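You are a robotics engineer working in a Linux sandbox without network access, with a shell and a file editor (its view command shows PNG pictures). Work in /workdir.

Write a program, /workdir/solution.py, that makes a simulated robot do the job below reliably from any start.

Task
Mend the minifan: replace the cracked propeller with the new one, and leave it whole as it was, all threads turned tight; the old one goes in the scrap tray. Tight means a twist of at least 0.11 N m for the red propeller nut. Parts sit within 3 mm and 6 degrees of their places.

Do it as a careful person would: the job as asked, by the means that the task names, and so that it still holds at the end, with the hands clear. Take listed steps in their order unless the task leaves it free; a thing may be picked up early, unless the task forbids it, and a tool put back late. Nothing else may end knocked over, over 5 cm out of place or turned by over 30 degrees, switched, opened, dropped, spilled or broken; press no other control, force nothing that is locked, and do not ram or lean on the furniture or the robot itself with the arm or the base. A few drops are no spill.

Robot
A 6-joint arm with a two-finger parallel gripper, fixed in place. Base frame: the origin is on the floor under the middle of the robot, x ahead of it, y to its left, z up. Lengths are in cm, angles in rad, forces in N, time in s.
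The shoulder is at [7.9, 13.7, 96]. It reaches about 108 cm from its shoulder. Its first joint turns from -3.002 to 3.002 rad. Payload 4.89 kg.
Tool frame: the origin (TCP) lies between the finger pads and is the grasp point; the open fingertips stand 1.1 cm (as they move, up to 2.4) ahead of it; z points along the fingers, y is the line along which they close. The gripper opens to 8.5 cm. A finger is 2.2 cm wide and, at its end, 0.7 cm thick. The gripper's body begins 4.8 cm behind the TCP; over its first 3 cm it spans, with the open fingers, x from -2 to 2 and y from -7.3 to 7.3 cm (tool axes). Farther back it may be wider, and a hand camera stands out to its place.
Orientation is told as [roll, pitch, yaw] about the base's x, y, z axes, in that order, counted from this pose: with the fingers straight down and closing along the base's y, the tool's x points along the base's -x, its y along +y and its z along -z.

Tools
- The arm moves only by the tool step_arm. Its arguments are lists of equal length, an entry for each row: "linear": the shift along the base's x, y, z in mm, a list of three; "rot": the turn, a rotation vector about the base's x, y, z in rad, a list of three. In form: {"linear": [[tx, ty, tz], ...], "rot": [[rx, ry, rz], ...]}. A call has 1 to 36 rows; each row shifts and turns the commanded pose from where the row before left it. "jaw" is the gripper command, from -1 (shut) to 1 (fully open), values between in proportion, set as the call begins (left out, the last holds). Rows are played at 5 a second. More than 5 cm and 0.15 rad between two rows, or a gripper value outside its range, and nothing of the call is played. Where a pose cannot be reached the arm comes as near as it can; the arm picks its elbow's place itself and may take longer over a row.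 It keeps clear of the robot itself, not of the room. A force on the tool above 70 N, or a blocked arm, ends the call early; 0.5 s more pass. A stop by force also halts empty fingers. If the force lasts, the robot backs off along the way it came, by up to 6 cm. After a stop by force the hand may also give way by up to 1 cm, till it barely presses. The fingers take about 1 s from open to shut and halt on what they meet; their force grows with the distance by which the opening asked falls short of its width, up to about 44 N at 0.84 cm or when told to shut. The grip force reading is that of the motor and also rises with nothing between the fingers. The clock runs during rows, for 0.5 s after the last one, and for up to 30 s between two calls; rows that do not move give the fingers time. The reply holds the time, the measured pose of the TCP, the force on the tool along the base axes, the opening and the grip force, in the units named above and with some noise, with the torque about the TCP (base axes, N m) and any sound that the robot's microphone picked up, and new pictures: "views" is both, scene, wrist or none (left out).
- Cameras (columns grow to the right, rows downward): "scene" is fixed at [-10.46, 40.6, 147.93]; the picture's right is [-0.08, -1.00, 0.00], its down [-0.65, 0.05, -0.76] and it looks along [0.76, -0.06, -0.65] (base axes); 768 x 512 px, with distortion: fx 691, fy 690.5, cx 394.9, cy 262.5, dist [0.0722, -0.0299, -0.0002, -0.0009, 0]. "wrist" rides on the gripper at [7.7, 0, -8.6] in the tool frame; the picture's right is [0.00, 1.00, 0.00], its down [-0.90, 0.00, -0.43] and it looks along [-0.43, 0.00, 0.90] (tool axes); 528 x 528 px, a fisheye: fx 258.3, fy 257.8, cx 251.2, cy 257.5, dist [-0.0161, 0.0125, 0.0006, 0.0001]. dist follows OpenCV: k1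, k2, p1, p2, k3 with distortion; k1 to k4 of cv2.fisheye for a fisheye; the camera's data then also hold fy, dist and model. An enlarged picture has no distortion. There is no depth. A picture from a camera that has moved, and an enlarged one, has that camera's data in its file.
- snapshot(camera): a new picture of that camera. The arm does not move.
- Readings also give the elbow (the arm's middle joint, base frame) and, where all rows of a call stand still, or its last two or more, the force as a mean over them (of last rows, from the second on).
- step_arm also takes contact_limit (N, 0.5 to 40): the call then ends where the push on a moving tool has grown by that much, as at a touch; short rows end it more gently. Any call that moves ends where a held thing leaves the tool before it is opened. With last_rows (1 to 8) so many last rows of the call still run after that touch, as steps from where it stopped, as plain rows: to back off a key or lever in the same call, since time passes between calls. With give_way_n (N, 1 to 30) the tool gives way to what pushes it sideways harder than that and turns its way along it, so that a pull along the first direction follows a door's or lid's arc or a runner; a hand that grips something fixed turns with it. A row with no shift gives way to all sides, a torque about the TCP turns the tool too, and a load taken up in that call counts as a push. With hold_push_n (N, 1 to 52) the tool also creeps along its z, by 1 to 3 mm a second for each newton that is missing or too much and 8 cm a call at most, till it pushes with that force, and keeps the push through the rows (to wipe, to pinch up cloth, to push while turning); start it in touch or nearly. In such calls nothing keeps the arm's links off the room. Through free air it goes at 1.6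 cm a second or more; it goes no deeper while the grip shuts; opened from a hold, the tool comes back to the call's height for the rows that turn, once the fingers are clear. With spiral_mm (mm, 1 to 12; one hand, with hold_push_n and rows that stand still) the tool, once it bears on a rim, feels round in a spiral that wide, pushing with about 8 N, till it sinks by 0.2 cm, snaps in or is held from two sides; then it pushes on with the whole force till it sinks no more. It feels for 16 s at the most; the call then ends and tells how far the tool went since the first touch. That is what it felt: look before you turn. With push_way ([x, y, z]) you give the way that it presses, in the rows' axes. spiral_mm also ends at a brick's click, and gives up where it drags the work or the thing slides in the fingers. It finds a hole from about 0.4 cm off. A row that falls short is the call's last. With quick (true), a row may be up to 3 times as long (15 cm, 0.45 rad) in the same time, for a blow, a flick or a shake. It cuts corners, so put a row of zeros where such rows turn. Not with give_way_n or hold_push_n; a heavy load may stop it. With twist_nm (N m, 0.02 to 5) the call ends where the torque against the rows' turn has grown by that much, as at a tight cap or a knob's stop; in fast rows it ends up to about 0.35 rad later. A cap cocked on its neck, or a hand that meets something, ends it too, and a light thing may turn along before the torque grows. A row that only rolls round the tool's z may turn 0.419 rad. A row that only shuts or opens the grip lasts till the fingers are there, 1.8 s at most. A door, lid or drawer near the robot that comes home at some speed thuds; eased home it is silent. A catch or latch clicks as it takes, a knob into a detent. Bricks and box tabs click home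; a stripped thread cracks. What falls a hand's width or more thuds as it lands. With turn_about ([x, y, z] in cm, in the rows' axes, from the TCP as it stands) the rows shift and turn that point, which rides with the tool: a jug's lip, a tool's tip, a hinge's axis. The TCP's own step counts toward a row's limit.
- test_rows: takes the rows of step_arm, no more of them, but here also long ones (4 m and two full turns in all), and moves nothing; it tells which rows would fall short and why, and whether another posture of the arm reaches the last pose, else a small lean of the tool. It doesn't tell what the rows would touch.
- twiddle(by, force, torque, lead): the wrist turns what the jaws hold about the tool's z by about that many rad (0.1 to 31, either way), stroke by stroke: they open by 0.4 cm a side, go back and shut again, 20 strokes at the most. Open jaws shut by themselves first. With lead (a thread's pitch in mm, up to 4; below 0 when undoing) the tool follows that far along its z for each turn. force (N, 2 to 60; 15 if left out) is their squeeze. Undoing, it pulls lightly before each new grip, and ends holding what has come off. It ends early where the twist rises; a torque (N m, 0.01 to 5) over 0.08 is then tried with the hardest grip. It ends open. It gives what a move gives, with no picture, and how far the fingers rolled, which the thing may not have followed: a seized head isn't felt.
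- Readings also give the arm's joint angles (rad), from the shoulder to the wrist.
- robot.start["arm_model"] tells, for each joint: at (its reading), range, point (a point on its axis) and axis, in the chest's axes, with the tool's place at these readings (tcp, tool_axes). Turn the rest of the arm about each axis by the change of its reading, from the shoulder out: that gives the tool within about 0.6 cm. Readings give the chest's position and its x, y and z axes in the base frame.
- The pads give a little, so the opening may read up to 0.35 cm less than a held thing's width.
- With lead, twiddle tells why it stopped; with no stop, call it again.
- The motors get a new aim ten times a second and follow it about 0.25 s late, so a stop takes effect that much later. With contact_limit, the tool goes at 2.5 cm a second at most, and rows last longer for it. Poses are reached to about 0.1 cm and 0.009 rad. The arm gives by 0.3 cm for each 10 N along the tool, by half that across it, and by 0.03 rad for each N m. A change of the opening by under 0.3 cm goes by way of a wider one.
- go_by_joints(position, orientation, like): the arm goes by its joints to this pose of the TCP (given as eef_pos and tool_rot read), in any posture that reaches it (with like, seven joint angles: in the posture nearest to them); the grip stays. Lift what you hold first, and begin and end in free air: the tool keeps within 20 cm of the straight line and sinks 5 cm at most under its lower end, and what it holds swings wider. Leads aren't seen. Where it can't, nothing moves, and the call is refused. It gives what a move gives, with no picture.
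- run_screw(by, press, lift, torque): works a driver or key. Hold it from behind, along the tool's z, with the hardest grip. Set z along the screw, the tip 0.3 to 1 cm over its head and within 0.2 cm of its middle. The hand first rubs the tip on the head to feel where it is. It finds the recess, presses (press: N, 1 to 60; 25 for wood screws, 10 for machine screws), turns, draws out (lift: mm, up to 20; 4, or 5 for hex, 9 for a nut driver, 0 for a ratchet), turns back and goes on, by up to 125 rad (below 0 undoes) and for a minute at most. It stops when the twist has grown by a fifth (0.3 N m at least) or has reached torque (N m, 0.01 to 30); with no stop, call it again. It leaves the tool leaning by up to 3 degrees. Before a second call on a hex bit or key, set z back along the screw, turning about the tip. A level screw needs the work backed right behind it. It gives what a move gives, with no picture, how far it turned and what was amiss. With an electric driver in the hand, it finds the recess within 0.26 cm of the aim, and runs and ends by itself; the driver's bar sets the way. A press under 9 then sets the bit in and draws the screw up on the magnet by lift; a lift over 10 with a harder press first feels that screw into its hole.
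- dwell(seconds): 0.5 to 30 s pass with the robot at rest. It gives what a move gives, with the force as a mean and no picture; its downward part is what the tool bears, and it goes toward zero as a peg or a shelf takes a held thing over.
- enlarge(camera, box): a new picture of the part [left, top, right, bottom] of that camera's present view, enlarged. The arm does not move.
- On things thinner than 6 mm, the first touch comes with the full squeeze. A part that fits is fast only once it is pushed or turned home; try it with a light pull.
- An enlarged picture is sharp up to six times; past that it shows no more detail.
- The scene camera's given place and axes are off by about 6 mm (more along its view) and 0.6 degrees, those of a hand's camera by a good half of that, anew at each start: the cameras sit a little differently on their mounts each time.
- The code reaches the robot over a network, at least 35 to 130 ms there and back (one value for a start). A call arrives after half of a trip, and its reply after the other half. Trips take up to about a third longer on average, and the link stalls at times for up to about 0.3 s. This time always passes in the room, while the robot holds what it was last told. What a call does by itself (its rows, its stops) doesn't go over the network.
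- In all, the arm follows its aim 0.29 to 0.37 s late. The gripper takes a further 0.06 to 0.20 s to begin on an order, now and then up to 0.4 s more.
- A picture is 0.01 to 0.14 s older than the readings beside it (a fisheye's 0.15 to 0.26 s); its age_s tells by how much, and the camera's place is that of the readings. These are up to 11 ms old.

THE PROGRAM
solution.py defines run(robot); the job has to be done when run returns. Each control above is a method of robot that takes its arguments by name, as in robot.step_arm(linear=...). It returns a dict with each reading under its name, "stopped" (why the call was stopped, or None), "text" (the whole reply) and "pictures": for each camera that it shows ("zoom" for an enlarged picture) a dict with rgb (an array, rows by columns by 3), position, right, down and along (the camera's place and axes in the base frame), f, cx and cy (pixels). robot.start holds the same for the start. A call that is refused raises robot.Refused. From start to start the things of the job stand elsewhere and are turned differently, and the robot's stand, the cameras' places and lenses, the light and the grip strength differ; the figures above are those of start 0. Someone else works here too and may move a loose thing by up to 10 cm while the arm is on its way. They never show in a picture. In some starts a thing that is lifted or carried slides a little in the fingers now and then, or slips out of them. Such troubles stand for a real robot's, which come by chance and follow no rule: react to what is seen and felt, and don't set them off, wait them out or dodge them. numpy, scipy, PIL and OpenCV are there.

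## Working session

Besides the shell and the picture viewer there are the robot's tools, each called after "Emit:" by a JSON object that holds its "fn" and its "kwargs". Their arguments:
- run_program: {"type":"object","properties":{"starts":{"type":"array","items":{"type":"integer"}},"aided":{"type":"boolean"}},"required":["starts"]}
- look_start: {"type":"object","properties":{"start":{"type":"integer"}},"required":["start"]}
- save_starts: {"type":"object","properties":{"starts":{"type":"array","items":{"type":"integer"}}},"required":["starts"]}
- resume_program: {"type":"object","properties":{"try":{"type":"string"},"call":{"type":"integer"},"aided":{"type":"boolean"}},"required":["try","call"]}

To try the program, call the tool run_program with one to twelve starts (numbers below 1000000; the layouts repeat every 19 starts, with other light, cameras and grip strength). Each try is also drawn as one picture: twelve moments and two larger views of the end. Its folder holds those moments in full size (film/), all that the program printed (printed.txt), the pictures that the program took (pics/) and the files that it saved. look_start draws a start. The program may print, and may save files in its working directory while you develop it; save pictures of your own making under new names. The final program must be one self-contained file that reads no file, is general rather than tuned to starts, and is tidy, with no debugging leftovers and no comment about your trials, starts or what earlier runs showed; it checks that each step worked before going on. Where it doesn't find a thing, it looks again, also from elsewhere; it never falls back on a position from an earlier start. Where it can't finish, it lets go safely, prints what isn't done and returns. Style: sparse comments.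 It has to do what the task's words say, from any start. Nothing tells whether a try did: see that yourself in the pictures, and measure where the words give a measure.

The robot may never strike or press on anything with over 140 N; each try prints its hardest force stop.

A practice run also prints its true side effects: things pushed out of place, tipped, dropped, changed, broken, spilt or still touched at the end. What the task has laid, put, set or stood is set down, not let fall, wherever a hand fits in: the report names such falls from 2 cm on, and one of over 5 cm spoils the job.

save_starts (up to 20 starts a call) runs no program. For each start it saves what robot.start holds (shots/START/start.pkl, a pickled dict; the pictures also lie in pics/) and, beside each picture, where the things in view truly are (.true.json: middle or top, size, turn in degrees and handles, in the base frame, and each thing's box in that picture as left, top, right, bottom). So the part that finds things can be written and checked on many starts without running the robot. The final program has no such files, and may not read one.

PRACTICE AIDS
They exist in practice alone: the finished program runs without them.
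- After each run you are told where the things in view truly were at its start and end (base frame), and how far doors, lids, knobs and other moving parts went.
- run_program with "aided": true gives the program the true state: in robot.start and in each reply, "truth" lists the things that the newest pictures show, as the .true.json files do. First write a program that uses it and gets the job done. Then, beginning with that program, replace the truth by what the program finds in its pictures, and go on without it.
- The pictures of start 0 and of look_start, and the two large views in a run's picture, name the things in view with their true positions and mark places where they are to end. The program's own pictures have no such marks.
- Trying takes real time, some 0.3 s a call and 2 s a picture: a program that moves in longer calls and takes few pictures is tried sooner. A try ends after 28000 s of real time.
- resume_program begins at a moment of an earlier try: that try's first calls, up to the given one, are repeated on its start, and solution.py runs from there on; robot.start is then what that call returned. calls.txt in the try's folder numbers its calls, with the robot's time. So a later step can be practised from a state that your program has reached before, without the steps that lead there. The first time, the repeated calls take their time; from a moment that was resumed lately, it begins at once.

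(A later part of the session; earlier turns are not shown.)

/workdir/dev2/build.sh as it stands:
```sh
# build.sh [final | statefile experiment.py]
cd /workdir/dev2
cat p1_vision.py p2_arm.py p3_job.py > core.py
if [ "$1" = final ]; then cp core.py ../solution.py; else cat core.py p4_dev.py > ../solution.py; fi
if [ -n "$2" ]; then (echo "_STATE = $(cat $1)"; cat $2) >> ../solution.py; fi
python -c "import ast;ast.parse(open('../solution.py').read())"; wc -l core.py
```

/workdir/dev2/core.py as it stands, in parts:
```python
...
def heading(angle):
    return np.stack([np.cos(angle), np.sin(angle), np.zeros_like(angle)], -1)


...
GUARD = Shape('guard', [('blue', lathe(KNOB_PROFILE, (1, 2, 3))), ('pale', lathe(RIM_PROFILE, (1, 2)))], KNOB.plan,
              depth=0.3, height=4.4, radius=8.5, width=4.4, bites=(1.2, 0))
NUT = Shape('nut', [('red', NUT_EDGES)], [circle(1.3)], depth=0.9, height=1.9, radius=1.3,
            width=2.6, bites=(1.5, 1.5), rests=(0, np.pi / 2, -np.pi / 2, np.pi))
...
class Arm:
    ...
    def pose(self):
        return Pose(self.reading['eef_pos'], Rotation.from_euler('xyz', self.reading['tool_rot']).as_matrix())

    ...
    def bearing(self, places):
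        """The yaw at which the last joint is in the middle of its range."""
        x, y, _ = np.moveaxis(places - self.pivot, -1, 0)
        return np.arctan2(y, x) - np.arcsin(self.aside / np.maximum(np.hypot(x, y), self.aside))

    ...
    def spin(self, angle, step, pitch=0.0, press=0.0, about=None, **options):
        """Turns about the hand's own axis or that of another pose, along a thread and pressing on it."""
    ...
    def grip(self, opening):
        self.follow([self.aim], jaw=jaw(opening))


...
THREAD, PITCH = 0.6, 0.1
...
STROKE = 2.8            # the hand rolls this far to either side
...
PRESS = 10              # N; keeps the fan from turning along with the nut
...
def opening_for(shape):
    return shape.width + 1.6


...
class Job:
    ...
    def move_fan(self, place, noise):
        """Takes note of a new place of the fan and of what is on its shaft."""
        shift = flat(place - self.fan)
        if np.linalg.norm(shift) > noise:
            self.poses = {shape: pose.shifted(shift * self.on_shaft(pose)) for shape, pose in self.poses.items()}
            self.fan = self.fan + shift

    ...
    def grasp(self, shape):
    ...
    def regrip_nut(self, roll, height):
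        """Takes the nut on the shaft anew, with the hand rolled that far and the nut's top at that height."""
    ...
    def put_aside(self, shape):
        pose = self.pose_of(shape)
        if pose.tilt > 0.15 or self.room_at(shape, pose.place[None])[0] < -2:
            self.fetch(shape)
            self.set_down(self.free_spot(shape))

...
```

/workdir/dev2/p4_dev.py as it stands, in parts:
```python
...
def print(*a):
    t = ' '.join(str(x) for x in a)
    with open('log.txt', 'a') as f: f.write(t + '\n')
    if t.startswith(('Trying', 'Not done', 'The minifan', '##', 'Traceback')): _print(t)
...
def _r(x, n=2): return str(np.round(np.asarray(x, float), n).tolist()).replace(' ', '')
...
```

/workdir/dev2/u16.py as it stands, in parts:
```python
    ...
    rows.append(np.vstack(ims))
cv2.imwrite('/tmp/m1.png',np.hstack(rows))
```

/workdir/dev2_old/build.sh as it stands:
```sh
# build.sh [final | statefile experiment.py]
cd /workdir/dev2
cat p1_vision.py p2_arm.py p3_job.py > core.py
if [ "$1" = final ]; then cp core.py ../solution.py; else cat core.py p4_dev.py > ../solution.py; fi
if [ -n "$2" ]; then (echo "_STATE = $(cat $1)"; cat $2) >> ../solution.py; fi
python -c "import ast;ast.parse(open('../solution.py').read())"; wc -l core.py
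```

Emit:
{"fn": "run_program", "kwargs": {"starts": [19,20,21,22,23,24,25,26,27,28,29,30]}}

```text
start 19: the program ran to its end; ended at 467 s after 246 calls; force stops 0; side effects: none; picture: runs/030_start19/film.png
truly, at the start (base frame, cm): new propeller middle [63.4, 45.6, 74.1], turned -34.0 degrees; red propeller nut middle [47.7, 60.5, 84.1], turned -45.0 degrees; small wire guard middle [47.7, 60.5, 85.0], turned -45.0 degrees; cracked propeller middle [47.7, 60.1, 81.9], turned -45.0 degrees; scrap tray top [73.9, 31.5, 73.3], turned -45.0 degrees
truly, at the end (base frame, cm): new propeller middle [47.6, 59.9, 81.9], turned -39.0 degrees; red propeller nut middle [47.6, 60.3, 84.1], turned 36.0 degrees; small wire guard middle [47.6, 60.3, 85.0], turned -45.0 degrees; cracked propeller middle [73.7, 31.2, 74.5], turned -70.0 degrees; scrap tray top [73.9, 31.5, 73.3], turned -45.0 degrees; desk minifan middle [47.6, 60.3, 78.4], turned -40.0 degrees; repair board middle [51.3, 54.1, 72.4], turned -45.0 degrees
truly, parts that move: left table drawer slides from 0 (shut) to 300 (open) mm: 0 at the start, 0 to 0 on the way, 0 at the end; right table drawer slides from 0 (shut) to 300 (open) mm: 0 at the start, 0 to 0 on the way, 0 at the end; rim ring clip turns from 0 (shut) to 80 (open) degrees: 80 at the start, 80 to 80 on the way, 80 at the end
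The minifan is mended.

start 20: the program ran to its end; ended at 472 s after 244 calls; force stops 0; side effects: none; picture: runs/030_start20/film.png
truly, at the start (base frame, cm): new propeller middle [62.0, 52.0, 74.1], turned 116.0 degrees; red propeller nut middle [51.3, 71.1, 84.1], turned -45.0 degrees; small wire guard middle [51.3, 71.1, 85.0], turned -45.0 degrees; cracked propeller middle [51.2, 70.7, 81.9], turned -45.0 degrees; scrap tray top [77.4, 42.1, 73.3], turned -45.0 degrees
truly, at the end (base frame, cm): new propeller middle [51.7, 71.2, 81.9], turned 76.0 degrees; red propeller nut middle [51.3, 71.1, 84.1], turned 45.0 degrees; small wire guard middle [51.3, 71.1, 85.0], turned -49.0 degrees; cracked propeller middle [77.1, 41.8, 74.5], turned -71.0 degrees; scrap tray top [77.4, 42.1, 73.3], turned -45.0 degrees; desk minifan middle [51.3, 71.1, 78.4], turned -44.0 degrees; repair board middle [54.8, 64.7, 72.4], turned -45.0 degrees; steel parts dish middle [57.3, 88.4, 73.3], turned -45.0 degrees
truly, parts that move: left table drawer slides from 0 (shut) to 300 (open) mm: 0 at the start, 0 to 0 on the way, 0 at the end; right table drawer slides from 0 (shut) to 300 (open) mm: 0 at the start, 0 to 0 on the way, 0 at the end; rim ring clip turns from 0 (shut) to 80 (open) degrees: 80 at the start, 80 to 80 on the way, 80 at the end
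The minifan is mended.

start 21: the program ran to its end; ended at 462 s after 244 calls; force stops 0; side effects: none; picture: runs/030_start21/film.png
truly, at the start (base frame, cm): new propeller middle [67.7, 43.3, 74.1], turned 141.0 degrees; red propeller nut middle [58.3, 64.0, 84.1], turned -45.0 degrees; small wire guard middle [58.3, 64.0, 85.0], turned -45.0 degrees; cracked propeller middle [58.3, 63.6, 81.9], turned -45.0 degrees; scrap tray top [84.5, 35.0, 73.3], turned -45.0 degrees; desk minifan middle [58.3, 64.0, 78.4], turned -45.0 degrees
truly, at the end (base frame, cm): new propeller middle [58.0, 64.3, 81.9], turned -166.0 degrees; red propeller nut middle [58.4, 64.0, 84.1], turned 41.0 degrees; small wire guard middle [58.4, 64.0, 85.0], turned -45.0 degrees; cracked propeller middle [84.3, 34.9, 74.5], turned -71.0 degrees; scrap tray top [84.5, 35.0, 73.3], turned -45.0 degrees; desk minifan middle [58.4, 64.0, 78.4], turned -45.0 degrees; repair board middle [61.9, 57.6, 72.4], turned -45.0 degrees; steel parts dish middle [64.3, 81.3, 73.3], turned -45.0 degrees
truly, parts that move: left table drawer slides from 0 (shut) to 300 (open) mm: 0 at the start, 0 to 0 on the way, 0 at the end; right table drawer slides from 0 (shut) to 300 (open) mm: 0 at the start, 0 to 0 on the way, 0 at the end; rim ring clip turns from 0 (shut) to 80 (open) degrees: 80 at the start, 80 to 80 on the way, 80 at the end
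The minifan is mended.

start 22: the program ran to its end; ended at 464 s after 249 calls; force stops 0; side effects: none; picture: runs/030_start22/film.png
truly, at the start (base frame, cm): new propeller middle [69.1, 51.1, 74.1], turned 127.0 degrees; red propeller nut middle [58.3, 71.1, 84.1], turned -45.0 degrees; small wire guard middle [58.3, 71.1, 85.0], turned -45.0 degrees; cracked propeller middle [58.3, 70.7, 81.9], turned -45.0 degrees; scrap tray top [84.5, 42.1, 73.3], turned -45.0 degrees; desk minifan middle [58.3, 71.1, 78.4], turned -45.0 degrees; repair board middle [61.9, 64.7, 72.4], turned -45.0 degrees
truly, at the end (base frame, cm): new propeller middle [58.5, 71.7, 81.9], turned 151.0 degrees; red propeller nut middle [58.6, 71.3, 84.1], turned -7.0 degrees; small wire guard middle [58.6, 71.3, 85.0], turned -44.0 degrees; cracked propeller middle [84.6, 41.7, 74.5], turned 6.0 degrees; scrap tray top [84.5, 42.1, 73.3], turned -45.0 degrees; desk minifan middle [58.6, 71.3, 78.4], turned 30.0 degrees; repair board middle [61.9, 64.7, 72.4], turned -45.0 degrees; steel parts dish middle [64.3, 88.4, 73.3], turned -45.0 degrees
truly, parts that move: left table drawer slides from 0 (shut) to 300 (open) mm: 0 at the start, 0 to 0 on the way, 0 at the end; right table drawer slides from 0 (shut) to 300 (open) mm: 0 at the start, 0 to 0 on the way, 0 at the end; rim ring clip turns from 0 (shut) to 80 (open) degrees: 80 at the start, 80 to 80 on the way, 80 at the end
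The minifan is mended.

start 23: the program ran to its end; ended at 453 s after 247 calls; force stops 0; side effects: none; picture: runs/030_start23/film.png
truly, at the start (base frame, cm): new propeller middle [70.9, 39.0, 74.1], turned -55.0 degrees; red propeller nut middle [54.8, 53.4, 84.1], turned -45.0 degrees; small wire guard middle [54.8, 53.4, 85.0], turned -45.0 degrees; cracked propeller middle [54.7, 53.0, 81.9], turned -45.0 degrees; scrap tray top [81.0, 24.4, 73.3], turned -45.0 degrees; repair board middle [58.3, 47.0, 72.4], turned -45.0 degrees; desk minifan middle [54.8, 53.4, 78.4], turned -45.0 degrees; scrap tray middle [81.0, 24.4, 74.0], turned -45.0 degrees
truly, at the end (base frame, cm): new propeller middle [54.7, 53.0, 81.9], turned -45.0 degrees; red propeller nut middle [54.8, 53.4, 84.1], turned 37.0 degrees; small wire guard middle [54.8, 53.4, 85.0], turned -45.0 degrees; cracked propeller middle [80.6, 24.2, 74.5], turned -73.0 degrees; scrap tray top [81.0, 24.4, 73.3], turned -45.0 degrees; desk minifan middle [54.8, 53.4, 78.4], turned -45.0 degrees; repair board middle [58.3, 47.0, 72.4], turned -45.0 degrees; steel parts dish middle [60.8, 70.7, 73.3], turned -45.0 degrees
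truly, parts that move: left table drawer slides from 0 (shut) to 300 (open) mm: 0 at the start, 0 to 0 on the way, 0 at the end; right table drawer slides from 0 (shut) to 300 (open) mm: 0 at the start, 0 to 0 on the way, 0 at the end; rim ring clip turns from 0 (shut) to 80 (open) degrees: 80 at the start, 80 to 80 on the way, 80 at the end
The minifan is mended.

start 24: the program ran to its end; ended at 484 s after 252 calls; force stops 0; side effects: none; picture: runs/030_start24/film.png
truly, at the start (base frame, cm): new propeller middle [60.5, 42.0, 74.1], turned 142.0 degrees; red propeller nut middle [51.3, 64.0, 84.1], turned -45.0 degrees; small wire guard middle [51.3, 64.0, 85.0], turned -45.0 degrees; cracked propeller middle [51.2, 63.6, 81.9], turned -45.0 degrees; scrap tray top [77.4, 35.0, 73.3], turned -45.0 degrees
truly, at the end (base frame, cm): new propeller middle [51.0, 64.3, 81.9], turned -165.0 degrees; red propeller nut middle [51.2, 64.1, 84.1], turned 31.0 degrees; small wire guard middle [51.2, 64.1, 85.0], turned -45.0 degrees; cracked propeller middle [77.1, 34.8, 74.5], turned -66.0 degrees; scrap tray top [77.4, 35.0, 73.3], turned -45.0 degrees; desk minifan middle [51.2, 64.1, 78.4], turned -45.0 degrees; repair board middle [54.8, 57.6, 72.4], turned -45.0 degrees; steel parts dish middle [57.3, 81.3, 73.3], turned -45.0 degrees
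truly, parts that move: left table drawer slides from 0 (shut) to 300 (open) mm: 0 at the start, 0 to 0 on the way, 0 at the end; right table drawer slides from 0 (shut) to 300 (open) mm: 0 at the start, 0 to 0 on the way, 0 at the end; rim ring clip turns from 0 (shut) to 80 (open) degrees: 80 at the start, 80 to 80 on the way, 80 at the end
Trying again: the nut slipped out of the fingers.
The minifan is mended.

start 25: the program ran to its end; ended at 498 s after 261 calls; force stops 0; side effects: none; picture: runs/030_start25/film.png
truly, at the start (base frame, cm): new propeller middle [61.9, 38.9, 74.1], turned 155.0 degrees; red propeller nut middle [51.3, 56.9, 84.1], turned -45.0 degrees; small wire guard middle [51.3, 56.9, 85.0], turned -45.0 degrees; cracked propeller middle [51.2, 56.5, 81.9], turned -45.0 degrees; scrap tray top [77.4, 27.9, 73.3], turned -45.0 degrees
truly, at the end (base frame, cm): new propeller middle [50.9, 56.9, 81.9], turned -163.0 degrees; red propeller nut middle [51.2, 56.7, 84.1], turned 31.0 degrees; small wire guard middle [51.2, 56.7, 85.0], turned -42.0 degrees; cracked propeller middle [77.2, 27.6, 74.5], turned -70.0 degrees; scrap tray top [77.5, 27.9, 73.3], turned -45.0 degrees; desk minifan middle [51.2, 56.7, 78.4], turned -43.0 degrees; repair board middle [54.8, 50.5, 72.4], turned -45.0 degrees; steel parts dish middle [57.3, 74.2, 73.3], turned -45.0 degrees
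truly, parts that move: left table drawer slides from 0 (shut) to 300 (open) mm: 0 at the start, 0 to 0 on the way, 0 at the end; right table drawer slides from 0 (shut) to 300 (open) mm: 0 at the start, 0 to 0 on the way, 0 at the end; rim ring clip turns from 0 (shut) to 80 (open) degrees: 80 at the start, 80 to 80 on the way, 80 at the end
Trying again: the guard slipped out of the fingers.
The minifan is mended.

start 26: the program ran to its end; ended at 486 s after 250 calls; force stops 0; side effects: none; picture: runs/030_start26/film.png
truly, at the start (base frame, cm): new propeller middle [58.6, 49.1, 74.1], turned -45.0 degrees; red propeller nut middle [44.2, 64.0, 84.1], turned -45.0 degrees; small wire guard middle [44.2, 64.0, 85.0], turned -45.0 degrees; cracked propeller middle [44.1, 63.6, 81.9], turned -45.0 degrees; scrap tray top [70.4, 35.0, 73.3], turned -45.0 degrees
truly, at the end (base frame, cm): new propeller middle [44.2, 63.6, 81.9], turned -43.0 degrees; red propeller nut middle [44.2, 64.0, 84.1], turned 44.0 degrees; small wire guard middle [44.2, 64.0, 85.0], turned -44.0 degrees; cracked propeller middle [70.0, 34.7, 74.5], turned -75.0 degrees; scrap tray top [70.4, 35.0, 73.3], turned -45.0 degrees; desk minifan middle [44.2, 64.0, 78.4], turned -43.0 degrees; repair board middle [47.7, 57.6, 72.4], turned -45.0 degrees; steel parts dish middle [50.2, 81.3, 73.3], turned -45.0 degrees
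truly, parts that move: left table drawer slides from 0 (shut) to 300 (open) mm: 0 at the start, 0 to 0 on the way, 0 at the end; right table drawer slides from 0 (shut) to 300 (open) mm: 0 at the start, 0 to 0 on the way, 0 at the end; rim ring clip turns from 0 (shut) to 80 (open) degrees: 80 at the start, 80 to 80 on the way, 80 at the end
The minifan is mended.

start 27: the program ran to its end; ended at 466 s after 245 calls; force stops 0; side effects: none; picture: runs/030_start27/film.png
truly, at the start (base frame, cm): new propeller middle [66.4, 49.9, 74.1], turned -55.0 degrees; red propeller nut middle [58.3, 71.1, 84.1], turned -45.0 degrees; small wire guard middle [58.3, 71.1, 85.0], turned -45.0 degrees; cracked propeller middle [58.3, 70.7, 81.9], turned -45.0 degrees; scrap tray top [84.5, 42.1, 73.3], turned -45.0 degrees
truly, at the end (base frame, cm): new propeller middle [58.4, 70.9, 81.9], turned -45.0 degrees; red propeller nut middle [58.5, 71.2, 84.1], turned 44.0 degrees; small wire guard middle [58.5, 71.2, 85.0], turned -45.0 degrees; cracked propeller middle [84.3, 41.8, 74.5], turned -70.0 degrees; scrap tray top [84.5, 42.1, 73.3], turned -45.0 degrees; desk minifan middle [58.5, 71.2, 78.4], turned -45.0 degrees; repair board middle [61.9, 64.7, 72.4], turned -45.0 degrees; steel parts dish middle [64.3, 88.4, 73.3], turned -45.0 degrees
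truly, parts that move: left table drawer slides from 0 (shut) to 300 (open) mm: 0 at the start, 0 to 0 on the way, 0 at the end; right table drawer slides from 0 (shut) to 300 (open) mm: 0 at the start, 0 to 0 on the way, 0 at the end; rim ring clip turns from 0 (shut) to 80 (open) degrees: 80 at the start, 80 to 80 on the way, 80 at the end
The minifan is mended.

start 28: the program ran to its end; ended at 503 s after 257 calls; force stops 0; side effects: none; picture: runs/030_start28/film.png
truly, at the start (base frame, cm): new propeller middle [76.3, 52.7, 74.1], turned -45.0 degrees; red propeller nut middle [61.9, 67.5, 84.1], turned -45.0 degrees; small wire guard middle [61.9, 67.5, 85.0], turned -45.0 degrees; cracked propeller middle [61.8, 67.2, 81.9], turned -45.0 degrees; scrap tray top [88.0, 38.5, 73.3], turned -45.0 degrees
truly, at the end (base frame, cm): new propeller middle [62.0, 67.0, 81.9], turned -43.0 degrees; red propeller nut middle [62.1, 67.4, 84.1], turned 41.0 degrees; small wire guard middle [62.1, 67.4, 85.0], turned -41.0 degrees; cracked propeller middle [87.8, 38.2, 74.5], turned -65.0 degrees; scrap tray top [88.0, 38.5, 73.3], turned -45.0 degrees; desk minifan middle [62.1, 67.4, 78.4], turned -43.0 degrees; repair board middle [65.4, 61.2, 72.4], turned -45.0 degrees; steel parts dish middle [67.9, 84.9, 73.3], turned -45.0 degrees
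truly, parts that move: left table drawer slides from 0 (shut) to 300 (open) mm: 0 at the start, 0 to 0 on the way, 0 at the end; right table drawer slides from 0 (shut) to 300 (open) mm: 0 at the start, 0 to 0 on the way, 0 at the end; rim ring clip turns from 0 (shut) to 80 (open) degrees: 80 at the start, 80 to 80 on the way, 80 at the end
Trying again: the guard slipped out of the fingers.
The minifan is mended.

start 29: the program ran to its end; ended at 472 s after 244 calls; force stops 0; side effects: none; picture: runs/030_start29/film.png
truly, at the start (base frame, cm): new propeller middle [64.8, 63.1, 74.1], turned 29.0 degrees; red propeller nut middle [51.3, 78.1, 84.1], turned -45.0 degrees; small wire guard middle [51.3, 78.1, 85.0], turned -45.0 degrees; cracked propeller middle [51.2, 77.8, 81.9], turned -45.0 degrees; scrap tray top [77.4, 49.1, 73.3], turned -45.0 degrees
truly, at the end (base frame, cm): new propeller middle [51.7, 78.2, 81.9], turned 74.0 degrees; red propeller nut middle [51.3, 78.1, 84.1], turned 44.0 degrees; small wire guard middle [51.3, 78.1, 85.0], turned -46.0 degrees; cracked propeller middle [77.2, 48.9, 74.5], turned -70.0 degrees; scrap tray top [77.4, 49.1, 73.3], turned -45.0 degrees; desk minifan middle [51.3, 78.1, 78.4], turned -45.0 degrees; repair board middle [54.8, 71.8, 72.4], turned -45.0 degrees; steel parts dish middle [57.3, 95.5, 73.3], turned -45.0 degrees
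truly, parts that move: left table drawer slides from 0 (shut) to 300 (open) mm: 0 at the start, 0 to 0 on the way, 0 at the end; right table drawer slides from 0 (shut) to 300 (open) mm: 0 at the start, 0 to 0 on the way, 0 at the end
The minifan is mended.

start 30: the program ran to its end; ended at 459 s after 243 calls; force stops 0; side effects: none; picture: runs/030_start30/film.png
truly, at the start (base frame, cm): new propeller middle [69.2, 52.7, 74.1], turned -45.0 degrees; red propeller nut middle [54.8, 67.5, 84.1], turned -45.0 degrees; small wire guard middle [54.8, 67.5, 85.0], turned -45.0 degrees; cracked propeller middle [54.7, 67.2, 81.9], turned -45.0 degrees; scrap tray top [80.9, 38.6, 73.3], turned -45.0 degrees
truly, at the end (base frame, cm): new propeller middle [54.8, 67.2, 81.9], turned -45.0 degrees; red propeller nut middle [54.9, 67.6, 84.1], turned 44.0 degrees; small wire guard middle [54.9, 67.6, 85.0], turned -45.0 degrees; cracked propeller middle [80.7, 38.3, 74.5], turned -72.0 degrees; scrap tray top [81.0, 38.6, 73.3], turned -45.0 degrees; desk minifan middle [54.9, 67.6, 78.4], turned -45.0 degrees; repair board middle [58.3, 61.2, 72.4], turned -45.0 degrees; steel parts dish middle [60.8, 84.9, 73.3], turned -45.0 degrees
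truly, parts that move: right table drawer slides from 0 (shut) to 300 (open) mm: 0 at the start, 0 to 0 on the way, 0 at the end; rim ring clip turns from 0 (shut) to 80 (open) degrees: 80 at the start, 80 to 80 on the way, 80 at the end
The minifan is mended.
```

```bash
cd /workdir/runs; sed -n '/STATE 18 /,/STATE .* scrap_old/p' 030_start22/log.txt | sed -n 24,125p | cut -c1-170
```

```text
  PIC 12 confirm<grasp
    fit confirm<grasp nut [58.39,71.07,85.04] moved [0.04,-0.02,-0.0] tilt 0.0 q 1.00 
  60.0 grasp<fetch n1  [58.43,71.07,88.1] y0.78 e[0.04,-0.0,-0.01] F[0.7,-0.4,0.8] T-0.01 w4.21  
  61.6 grasp<fetch n5 c [58.45,71.06,85.92] y0.78 e[0.06,-0.01,0.01] F[-0.3,-0.4,0.1] T-0.01 w4.21  
  62.8 grasp<fetch n1 j [58.45,71.17,85.92] y0.78 e[0.05,0.1,0.01] F[0.8,2.9,0.2] T0.00 w2.63  
  64.1 regrip_nut<unscrew n1 j [58.45,71.08,85.91] y0.78 e[0.05,0.01,-0.0] F[0.0,-0.3,0.4] T0.00 w4.21  
  64.9 regrip_nut<unscrew n1  [58.46,71.09,85.82] y0.78 e[0.09,-0.0,-0.09] F[-0.3,-1.3,-0.3] T-0.04 w4.21  
  66.9 roll_to<regrip_nut n7  [58.45,71.11,85.85] y-2.02 e[0.07,0.02,-0.05] F[0.2,0.0,0.0] T0.00 w4.21  
  68.3 regrip_nut<unscrew n1 j [58.4,71.21,85.84] y-2.02 e[0.01,0.12,-0.06] F[-0.4,2.9,-0.6] T-0.07 w2.56  
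  72.1 unscrew<fetch n15  [58.28,71.18,85.83] y-1.01 e[-0.11,0.09,-0.07] F[-3.8,0.7,0.4] T-0.03 w2.56  
  75.1 unscrew<fetch n12  [58.55,71.17,86.09] y-2.70 e[0.16,0.08,0.12] F[1.6,5.5,0.3] T-0.03 w2.56  
  76.3 pull_is_resisted<unscrew n8 c [58.52,71.17,86.1] y-2.70 e[0.13,0.08,-0.47] F[0.9,3.7,-1.4] T0.02 w2.56 row 3: the force on the tool  
  77.1 pull_is_resisted<unscrew n1  [58.52,71.27,86.08] y-2.70 e[0.13,0.18,0.11] F[2.9,4.6,-0.1] T-0.01 w2.56  
  79.0 regrip_nut<unscrew n1 j [58.48,71.25,86.07] y-2.69 e[0.09,0.16,0.1] F[0.1,-0.4,-0.2] T-0.01 w4.24  
  79.8 regrip_nut<unscrew n1  [58.35,71.08,85.97] y-2.69 e[-0.02,-0.01,-0.03] F[0.5,-0.1,0.3] T0.01 w4.24  
  83.5 roll_to<regrip_nut n15  [58.32,71.1,86.02] y-2.02 e[-0.04,0.01,0.03] F[0.5,0.1,-0.7] T0.02 w4.24  
  84.7 regrip_nut<unscrew n1 j [58.3,71.1,86.01] y-2.02 e[-0.05,0.01,0.01] F[-0.4,0.1,-0.4] T0.04 w2.62  
  88.2 unscrew<fetch n14  [58.31,70.96,86.43] y-2.70 e[-0.03,-0.13,0.34] F[-5.8,-6.3,6.7] T0.00 w2.62  
  89.8 pull_is_resisted<unscrew n8 c [58.28,70.96,86.4] y-2.69 e[-0.06,-0.13,-0.29] F[-3.1,-4.6,0.5] T-0.05 w2.62 row 5: the force on the tool  
  90.6 pull_is_resisted<unscrew n1  [58.25,70.91,86.37] y-2.69 e[-0.09,-0.18,0.28] F[-3.9,-4.9,2.8] T0.00 w2.62  
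  92.5 regrip_nut<unscrew n1 j [58.14,70.76,86.37] y-2.68 e[-0.2,-0.33,0.28] F[0.1,-0.4,0.4] T-0.01 w4.22  
  93.4 regrip_nut<unscrew n1  [58.52,71.18,86.01] y-2.70 e[0.15,0.09,-0.08] F[0.0,-0.7,-1.4] T0.02 w4.22  
  97.0 roll_to<regrip_nut n14  [58.47,71.2,86.0] y-2.02 e[0.06,0.09,-0.07] F[0.2,-0.2,0.4] T0.02 w4.22  
  98.3 regrip_nut<unscrew n1 j [58.55,71.17,86.02] y-2.02 e[0.13,0.04,-0.04] F[3.8,-1.0,-0.8] T0.00 w2.61  
 101.8 unscrew<fetch n14  [58.8,71.32,86.57] y-2.70 e[0.38,0.19,0.43] F[6.2,4.4,6.2] T0.01 w2.61  
 103.3 pull_is_resisted<unscrew n8 c [58.71,71.31,86.58] y-2.69 e[0.29,0.18,-0.16] F[4.1,2.7,-0.9] T0.00 w2.61 row 5: the force on the tool  
 104.1 pull_is_resisted<unscrew n1  [58.63,71.26,86.63] y-2.69 e[0.21,0.13,0.49] F[5.8,4.6,6.6] T0.00 w2.61  
 106.2 regrip_nut<unscrew n1 j [58.66,71.25,86.65] y-2.69 e[0.24,0.12,0.51] F[0.2,-0.6,0.4] T0.00 w4.21  
 107.0 regrip_nut<unscrew n1  [58.41,71.11,86.02] y-2.70 e[0.04,0.02,-0.16] F[0.3,0.5,-0.5] T-0.02 w4.21  
 110.5 roll_to<regrip_nut n14  [58.31,71.08,85.93] y-2.02 e[-0.07,-0.02,-0.21] F[-0.5,-1.1,0.2] T-0.02 w4.21  
 112.5 regrip_nut<unscrew n1 j [58.5,70.98,86.02] y-2.02 e[0.14,-0.11,-0.08] F[5.1,-2.0,0.2] T-0.04 w2.53  
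 115.9 unscrew<fetch n14  [58.1,71.08,86.57] y-2.70 e[-0.26,-0.01,0.39] F[-7.5,-3.4,7.5] T-0.02 w2.53  
 117.7 pull_is_resisted<unscrew n8 c [58.12,71.09,86.57] y-2.70 e[-0.24,-0.0,-0.21] F[-3.9,-3.0,0.0] T0.04 w2.53 row 6: the force on the tool  
 118.5 pull_is_resisted<unscrew n1  [58.09,71.06,86.54] y-2.70 e[-0.27,-0.03,0.36] F[-6.6,-4.8,7.1] T-0.01 w2.53  
 120.7 regrip_nut<unscrew n1 j [57.99,70.98,86.5] y-2.70 e[-0.37,-0.11,0.32] F[-0.2,0.8,0.1] T-0.04 w4.23  
 121.5 regrip_nut<unscrew n1  [58.4,71.06,86.18] y-2.69 e[0.03,-0.03,-0.09] F[-0.9,-0.4,-0.4] T0.03 w4.23  
 125.1 roll_to<regrip_nut n15  [58.42,71.11,86.19] y-2.02 e[0.04,0.03,-0.06] F[0.0,-0.5,-1.1] T0.00 w4.23  
 126.5 regrip_nut<unscrew n1 j [58.19,71.27,86.22] y-2.02 e[-0.2,0.18,-0.01] F[-4.8,2.5,2.7] T-0.04 w2.59  
 129.9 unscrew<fetch n14  [58.67,71.19,86.57] y-2.70 e[0.28,0.1,0.25] F[4.8,3.0,1.3] T-0.02 w2.56  
 131.4 pull_is_resisted<unscrew n8 c [58.65,71.21,86.56] y-2.71 e[0.26,0.12,-0.36] F[3.7,2.1,-1.9] T0.00 w2.56 row 5: the force on the tool  
 132.2 pull_is_resisted<unscrew n1  [58.67,71.21,86.55] y-2.71 e[0.28,0.12,0.23] F[5.1,2.7,2.2] T0.03 w2.56  
 134.3 regrip_nut<unscrew n1 j [58.75,71.22,86.51] y-2.71 e[0.36,0.13,0.19] F[-0.4,0.9,-0.1] T-0.01 w4.22  
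 135.1 regrip_nut<unscrew n1  [58.3,71.13,86.29] y-2.70 e[-0.07,0.04,-0.07] F[-0.6,0.3,-0.5] T0.02 w4.22  
 138.8 roll_to<regrip_nut n15  [58.32,71.08,86.29] y-2.02 e[-0.03,-0.02,-0.05] F[0.4,0.4,0.2] T0.00 w4.22  
 140.2 regrip_nut<unscrew n1 j [58.48,70.99,86.31] y-2.02 e[0.14,-0.11,-0.02] F[3.5,-1.3,-0.1] T0.02 w2.61  
 143.6 unscrew<fetch n14  [58.1,70.96,86.6] y-2.70 e[-0.24,-0.14,0.18] F[-5.5,-3.3,3.7] T-0.05 w2.61  
 145.1 pull_is_resisted<unscrew n8 c [58.09,70.94,86.58] y-2.70 e[-0.25,-0.16,-0.44] F[-4.6,-1.2,-0.9] T0.01 w2.61 row 4: the force on the tool  
 145.9 pull_is_resisted<unscrew n1  [58.09,70.99,86.58] y-2.70 e[-0.25,-0.11,0.16] F[-6.3,-3.1,2.7] T-0.02 w2.61  
 148.1 regrip_nut<unscrew n1 j [57.95,71.01,86.5] y-2.70 e[-0.39,-0.09,0.08] F[0.3,-0.3,0.2] T0.00 w4.19  
 149.0 regrip_nut<unscrew n1  [58.5,71.1,86.43] y-2.71 e[0.13,0.01,-0.02] F[0.5,-0.6,0.5] T0.03 w4.19  
 152.4 roll_to<regrip_nut n14  [58.45,71.2,86.31] y-2.01 e[0.05,0.11,-0.13] F[-0.5,-0.7,-0.3] T0.04 w4.19  
 153.6 regrip_nut<unscrew n1 j [58.21,71.3,86.38] y-2.01 e[-0.2,0.18,-0.04] F[-4.3,2.4,2.1] T-0.01 w2.58  
 157.1 unscrew<fetch n14  [58.71,71.2,86.59] y-2.70 e[0.3,0.08,0.09] F[4.6,2.8,1.5] T-0.01 w2.58  
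 158.6 pull_is_resisted<unscrew n8 c [58.68,71.16,86.61] y-2.70 e[0.27,0.04,-0.49] F[2.8,1.1,-1.3] T0.02 w2.58 row 5: the force on the tool  
 159.4 pull_is_resisted<unscrew n1  [58.6,71.2,86.63] y-2.70 e[0.19,0.08,0.13] F[4.8,3.3,-0.9] T-0.01 w2.58  
 161.1 regrip_nut<unscrew n1 j [58.59,71.21,86.69] y-2.70 e[0.18,0.09,0.19] F[-0.4,-0.7,0.5] T-0.03 w4.28  
 162.1 regrip_nut<unscrew n1  [58.42,71.07,86.58] y-2.69 e[0.05,-0.02,0.07] F[-0.2,-0.4,-0.8] T0.02 w4.28  
 165.7 roll_to<regrip_nut n15  [58.35,71.04,86.59] y-2.02 e[-0.03,-0.05,0.06] F[-0.2,0.1,0.8] T0.01 w4.28  
 167.0 regrip_nut<unscrew n1 j [58.42,71.0,86.59] y-2.02 e[0.05,-0.08,0.05] F[2.3,-0.3,-0.5] T-0.04 w2.56  
 170.4 unscrew<fetch n14  [58.27,71.13,86.61] y-2.70 e[-0.1,0.05,-0.02] F[-3.5,3.3,-0.8] T0.03 w2.56  
 172.6 pull_is_resisted<unscrew n8 c [58.44,71.02,87.19] y-2.70 e[0.07,-0.06,-0.04] F[0.5,0.4,0.6] T-0.02 w2.56  
 173.9 fetch<put_aside n3  [58.41,71.02,88.84] y-2.70 e[0.02,-0.05,0.02] F[-0.2,0.7,-0.2] T-0.01 w2.56  
 174.7 fetch<put_aside n1  [58.41,71.01,91.29] y-2.70 e[0.02,-0.05,-0.05] F[0.3,0.1,-0.3] T0.00 w2.56  
 180.6 travel<set_down n24  [71.76,60.39,91.35] y0.40 e[-0.07,-0.18,0.01] F[-0.6,-0.1,-0.5] T-0.01 w2.56  
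 186.6 travel<set_down n6 c [71.81,60.51,79.37] y0.40 e[-0.02,-0.06,0.08] F[-0.5,0.1,0.2] T0.00 w2.56  
  PIC 13 check_slide<set_down
    SLIDE nut [-0.13,-0.0,-1.11] tilt 0.0 was [-0.0,-0.0,-0.95] true None None
 187.9 set_down<put_aside n1  [71.97,60.63,79.22] y0.40 e[0.03,0.01,0.07] F[0.3,0.7,-0.7] T0.01 w2.56  
 189.6 set_down<put_aside n5 c [71.9,60.49,76.86] y0.40 e[-0.04,-0.13,0.11] F[0.3,-0.1,0.2] T0.01 w2.56  
 191.7 set_down<put_aside n16 c [71.79,60.61,75.77] y0.40 e[-0.15,0.01,2.01] F[0.1,0.4,0.3] T-0.01 w2.56 row 8: the force on the tool  
 193.0 release<set_down n1 j [71.79,60.6,75.77] y0.40 e[-0.15,-0.0,-0.0] F[-0.5,0.0,-0.3] T0.01 w4.23  
 194.4 release<set_down n4  [71.78,60.49,78.79] y0.40 e[-0.11,-0.11,0.02] F[-0.2,-0.5,0.3] T-0.05 w4.23  
  PIC 14 confirm<set_down
    fit confirm<set_down nut [71.53,60.51,74.84] moved [-0.3,-0.05,-0.0] tilt 0.0 q 0.99 
 195.7 travel<confirm_fan n3  [71.96,60.74,91.53] y0.40 e[0.1,0.17,0.19] F[0.1,-0.6,0.3] T0.00 w4.23  
 197.8 travel<confirm_fan n7 j [58.46,70.94,91.31] y0.78 e[0.09,-0.15,-0.03] F[-0.5,0.3,-0.2] T0.00 w8.51  
  PIC 15 confirm_fan<uncover_old
    fit confirm_fan<uncover_old fan [58.5,71.29,84.04] moved [0.14,0.2,-0.0] tilt 0.0 q 0.89 
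  PIC 16 uncover_old
STATE 112 scrap_old
```

View /workdir/runs/030_start22/film.png

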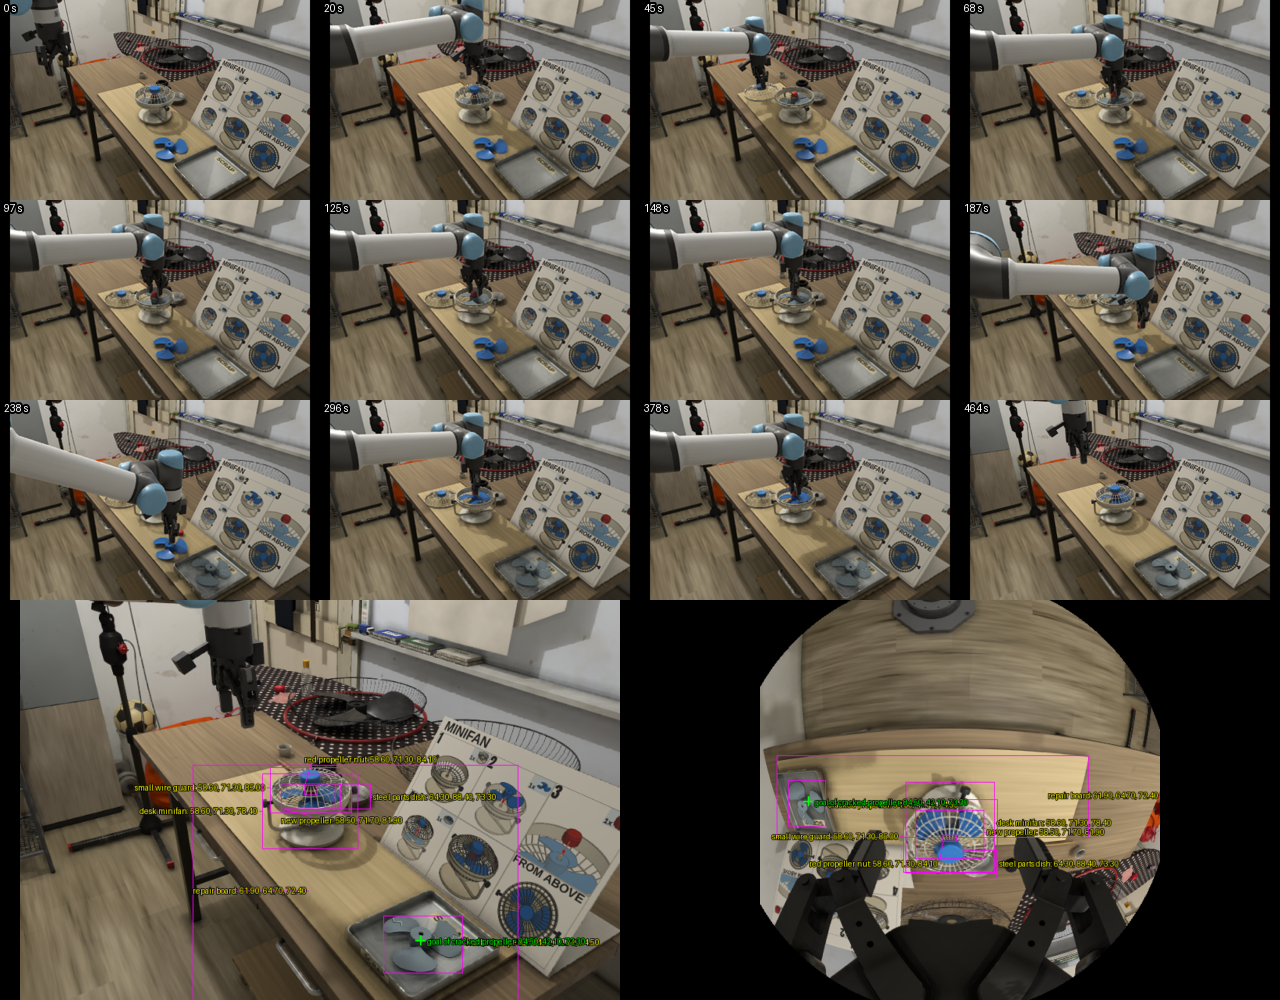

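```bash
cd /workdir/runs; grep -h "unscrew<fetch" 030_start21/log.txt | cut -c1-150; echo; for r in 027_start1[3-8] 030_start*; do echo $r $(grep -c "unscrew<fetch" $r/log.txt $r/printed.txt 2>/dev/null| cut -d: -f2 | sort -n | tail -1) $(cat $r/log.txt $r/printed.txt 2>/dev/null | grep "unscrew<fetch" | sed 's/.* e\[[^,]*,[^,]*,\([^]]*\)\].*/\1/' | tr '\n' ' '); done; ls 030_start22/film
python - <<'E'
import cv2,numpy as np,glob
fs=sorted(glob.glob('/workdir/runs/030_start22/film/*'))
ims=[]
for f in fs[2:8]:
    im=cv2.imread(f); h,w=im.shape[:2]
    c=im[int(.33*h):int(.68*h),int(.38*w):int(.63*w)]
    c=cv2.resize(c,(420,392),interpolation=cv2.INTER_CUBIC); cv2.putText(c,f.split('/')[-1],(5,15),0,.5,(0,255,255),1); ims.append(c)
cv2.imwrite('/tmp/m1.png',np.vstack([np.hstack(ims[:3]),np.hstack(ims[3:])]))
E
```

```text
  75.3 unscrew<fetch n15  [58.32,64.03,85.95] y-1.08 e[-0.05,0.02,0.04] F[-0.6,3.7,0.2] T-0.06 w2.55  
  78.5 unscrew<fetch n12  [58.41,64.03,86.02] y-2.76 e[0.04,0.02,0.04] F[-0.1,-2.1,-0.4] T-0.03 w2.55  
  91.5 unscrew<fetch n14  [58.37,63.99,86.08] y-2.76 e[-0.0,-0.02,-0.0] F[-0.2,-0.8,0.1] T0.00 w2.63  
 104.7 unscrew<fetch n14  [58.37,64.01,86.12] y-2.77 e[0.01,-0.01,-0.05] F[0.5,0.2,-2.6] T0.04 w2.58  
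 117.7 unscrew<fetch n14  [58.4,64.0,86.4] y-2.77 e[0.04,-0.04,0.09] F[0.9,0.7,-0.3] T-0.02 w2.56  
 130.8 unscrew<fetch n14  [58.39,64.01,86.38] y-2.75 e[0.03,-0.01,0.02] F[0.2,-2.8,1.5] T0.02 w2.55  
 143.9 unscrew<fetch n14  [58.35,64.01,86.38] y-2.76 e[0.0,-0.02,-0.04] F[0.2,0.6,1.1] T-0.03 w2.60  
 156.9 unscrew<fetch n14  [58.39,63.98,86.59] y-2.76 e[0.03,-0.02,0.06] F[-0.8,-0.9,0.0] T0.03 w2.52  

027_start13 8 -0.0 -0.02 0.02 0.02 0.02 -0.02 -0.0 0.12
027_start14 8 0.11 0.09 0.04 -0.03 -0.02 0.0 0.03 0.01
027_start15 8 0.02 0.02 0.05 -0.0 0.01 0.02 0.1 0.09
027_start16 8 -0.01 -0.02 0.05 -0.02 0.0 0.04 -0.01 -0.0
027_start17 8 0.01 -0.01 0.01 0.05 0.06 0.04 0.03 0.04
027_start18 8 0.11 0.09 0.02 0.09 -0.03 0.01 -0.04 0.01
030_start19 8 0.06 0.07 0.0 -0.04 0.0 0.04 0.03 0.09
030_start20 8 -0.06 -0.08 0.03 0.04 -0.01 -0.02 0.07 0.12
030_start21 8 0.04 0.04 -0.0 -0.05 0.09 0.02 -0.04 0.06
030_start22 9 -0.07 0.12 0.34 0.43 0.39 0.25 0.18 0.09 -0.02
030_start23 8 0.06 0.05 0.0 -0.07 0.01 0.03 0.03 0.03
030_start24 8 0.02 0.03 -0.02 0.03 0.02 -0.0 -0.03 0.05
030_start25 8 0.0 0.01 0.0 -0.03 0.09 -0.02 0.05 -0.05
030_start26 8 0.06 0.05 -0.0 0.07 0.08 0.03 0.0 0.08
030_start27 8 0.03 0.03 0.05 0.02 0.04 0.01 0.01 0.05
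030_start28 8 0.01 0.04 -0.02 -0.03 0.02 0.04 0.07 0.02
030_start29 8 0.0 0.04 -0.0 0.03 -0.02 0.1 -0.01 -0.02
030_start30 8 0.02 -0.0 0.02 -0.0 0.01 0.04 -0.02 0.04
00_0s.png
01_20s.png
02_45s.png
03_68s.png
04_97s.png
05_125s.png
06_148s.png
07_187s.png
08_238s.png
09_296s.png
10_378s.png
11_464s.png
```

View /tmp/m1.png

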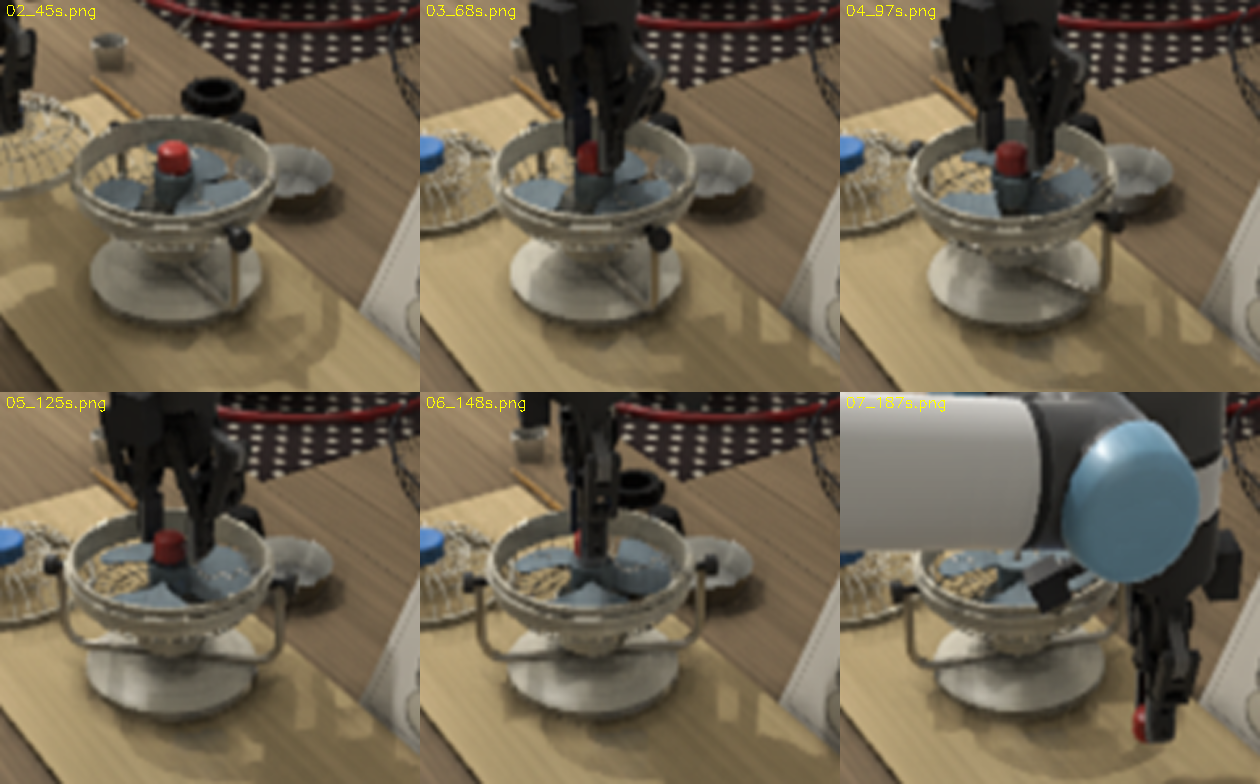

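```bash
cd /workdir/dev2
cat > x8.py <<'E'

def _fan(job):
    t = job.robot.snapshot(camera='wrist').get('truth', [])
    d = {x['name']: x for x in t}
    f = d.get('desk minifan') or d['cracked propeller']
    return np.array(d['red propeller nut']['centre']), f['yaw']
def _experiment(job):
    arm = job.arm
    job.put_aside(GUARD); job.grasp(NUT)
    top = arm.pose(job.in_hand.place); job.move_fan(top, 0)
    job.regrip_nut(-STROKE, top[2]); arm.spin(1.0, 0.08, press=PRESS); arm.spin(2 * STROKE - 1, 0.4, PITCH, PRESS)
    z = top[2] + 0.09
    for name, e, opts in (('plain', 0.3, {}), ('press10', 0.3, dict(press=10)), ('press16', 0.3, dict(press=16)), ('give2', 0.3, dict(give_way_n=2)), ('give1', 0.3, dict(give_way_n=1)), ('give2', 0.0, dict(give_way_n=2))):
        arm.grip(opening_for(NUT)); arm.aim = arm.pose
        n0, y0 = _fan(job)
        job.fan[:2] = n0[:2] + e * heading(arm.bearing(job.fan) - STROKE)[:2]
        out = []
        for k in range(2):
            job.regrip_nut(-STROKE, z + 0.09 * k); t0 = arm.reading['t']; f0 = arm.reading['wrist_force']
            arm.spin(2 * STROKE, 0.4, PITCH if 'give_way_n' not in opts else 0, **opts)
            out.append('F0 %s F %s z %.2f j %.2f tilt %.1f %.1fs %s' % (_r(f0, 0), _r(arm.reading['wrist_force'], 0), arm.pose.place[2], arm.reading['joint angles'][6], np.degrees(arm.pose.tilt), arm.reading['t'] - t0, arm.reading['stopped']))
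            if 'give_way_n' in opts: arm.aim = arm.pose
            arm.grip(opening_for(NUT)); n, y = _fan(job); out.append('-> turn %d moved %s' % (y - y0, _r(n - n0, 1)))
        print('##', name, e, ' | '.join(out))
        for k in range(2):
            job.fan[:2] = _fan(job)[0][:2]
            job.regrip_nut(STROKE, z + 0.09 * (2 - k)); arm.spin(-2 * STROKE, 0.4, PITCH, PRESS); arm.grip(opening_for(NUT))
E
sh build.sh ../runs/030_start22/state_18_uncover_old.txt x8.py
```

```text
1247 core.py
```

Emit:
{"fn": "resume_program", "kwargs": {"try": "030_start22", "call": 18, "aided": true}}

```text
start 22: the program ran to its end; ended at 340 s after 209 calls; force stops 0; side effects: none; picture: runs/031_start22/film.png
truly, at the start (base frame, cm): new propeller middle [69.1, 51.1, 74.1], turned 127.0 degrees; red propeller nut middle [58.3, 71.1, 84.1], turned -45.0 degrees; small wire guard middle [58.3, 71.1, 85.0], turned -45.0 degrees; cracked propeller middle [58.3, 70.7, 81.9], turned -45.0 degrees; scrap tray top [84.5, 42.1, 73.3], turned -45.0 degrees; desk minifan middle [58.3, 71.1, 78.4], turned -45.0 degrees; repair board middle [61.9, 64.7, 72.4], turned -45.0 degrees
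truly, at the end (base frame, cm): new propeller middle [69.2, 51.1, 74.1], turned 126.0 degrees; red propeller nut middle [59.0, 70.7, 84.2], turned -80.0 degrees; small wire guard middle [38.9, 81.5, 75.1], turned -42.0 degrees; cracked propeller middle [59.2, 70.4, 81.9], turned -19.0 degrees; scrap tray top [84.5, 42.1, 73.3], turned -45.0 degrees; desk minifan middle [59.0, 70.7, 78.4], turned -20.0 degrees; repair board middle [61.9, 64.7, 72.4], turned -45.0 degrees; steel parts dish middle [64.3, 88.4, 73.3], turned -45.0 degrees; spinner nut middle [58.7, 96.9, 73.3], turned -45.0 degrees; left table drawer middle [42.8, 86.3, 61.1], slid to 0.0 (shut 0.0, open 30.0); right table drawer middle [74.9, 54.1, 61.1], slid to 0.0 (shut 0.0, open 30.0); grease brush middle [44.9, 101.4, 72.4], turned -45.0 degrees; guard nut middle [53.7, 104.7, 72.8], turned -45.0 degrees; minifan leaflet middle [95.6, 62.3, 85.3], turned -45.0 degrees; scrap tray middle [84.5, 42.1, 74.0], turned -45.0 degrees
truly, parts that move: left table drawer slides from 0 (shut) to 300 (open) mm: 0 at the start, 0 to 0 on the way, 0 at the end; right table drawer slides from 0 (shut) to 300 (open) mm: 0 at the start, 0 to 0 on the way, 0 at the end; rim ring clip turns from 0 (shut) to 80 (open) degrees: 80 at the start, 80 to 80 on the way, 80 at the end
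## plain 0.3 F0 [-1.0,0.0,-0.0] F [-6.0,-4.0,3.0] z 86.33 j -2.81 tilt 0.5 3.5s None | -> turn 9 moved [-0.3,-0.5,0.0] | F0 [-2.0,1.0,0.0] F [7.0,4.0,4.0] z 86.54 j -2.79 tilt 0.8 3.6s None | -> turn 20 moved [0.4,0.0,0.1]
## press10 0.3 F0 [-3.0,2.0,-0.0] F [-2.0,1.0,-1.0] z 86.04 j -2.81 tilt 0.5 3.8s None | -> turn -1 moved [0.0,-0.1,0.0] | F0 [1.0,-0.0,1.0] F [-4.0,1.0,-2.0] z 86.16 j -2.80 tilt 0.5 3.8s None | -> turn 0 moved [0.0,-0.1,0.1]
## press16 0.3 F0 [-2.0,2.0,1.0] F [-4.0,-2.0,-3.0] z 86.00 j -2.81 tilt 0.7 3.9s None | -> turn 3 moved [0.1,-0.3,0.0] | F0 [2.0,-1.0,1.0] F [5.0,2.0,0.0] z 86.29 j -2.80 tilt 0.5 3.8s None | -> turn 3 moved [0.1,-0.3,0.1]
## give2 0.3 F0 [1.0,0.0,1.0] F [-2.0,-6.0,2.0] z 86.10 j -2.80 tilt 0.8 3.9s None | -> turn 0 moved [0.0,0.0,0.0] | F0 [-0.0,-0.0,1.0] F [-2.0,-4.0,1.0] z 86.20 j -2.81 tilt 0.1 4.0s None | -> turn 1 moved [0.0,0.0,0.1]
## give1 0.3 F0 [-3.0,1.0,0.0] F [-2.0,-6.0,0.0] z 86.19 j -2.80 tilt 1.7 3.8s None | -> turn 2 moved [0.1,-0.1,0.0] | F0 [5.0,-2.0,2.0] F [-0.0,-4.0,-0.0] z 86.22 j -2.80 tilt 0.4 3.9s None | -> turn 2 moved [0.1,-0.1,0.1]
## give2 0.0 F0 [2.0,-1.0,-0.0] F [0.0,1.0,2.0] z 86.12 j -2.81 tilt 0.3 3.9s None | -> turn 0 moved [0.0,0.0,0.0] | F0 [1.0,-1.0,1.0] F [-4.0,-1.0,3.0] z 86.15 j -2.81 tilt 0.2 3.8s None | -> turn 0 moved [0.0,0.0,0.1]
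```

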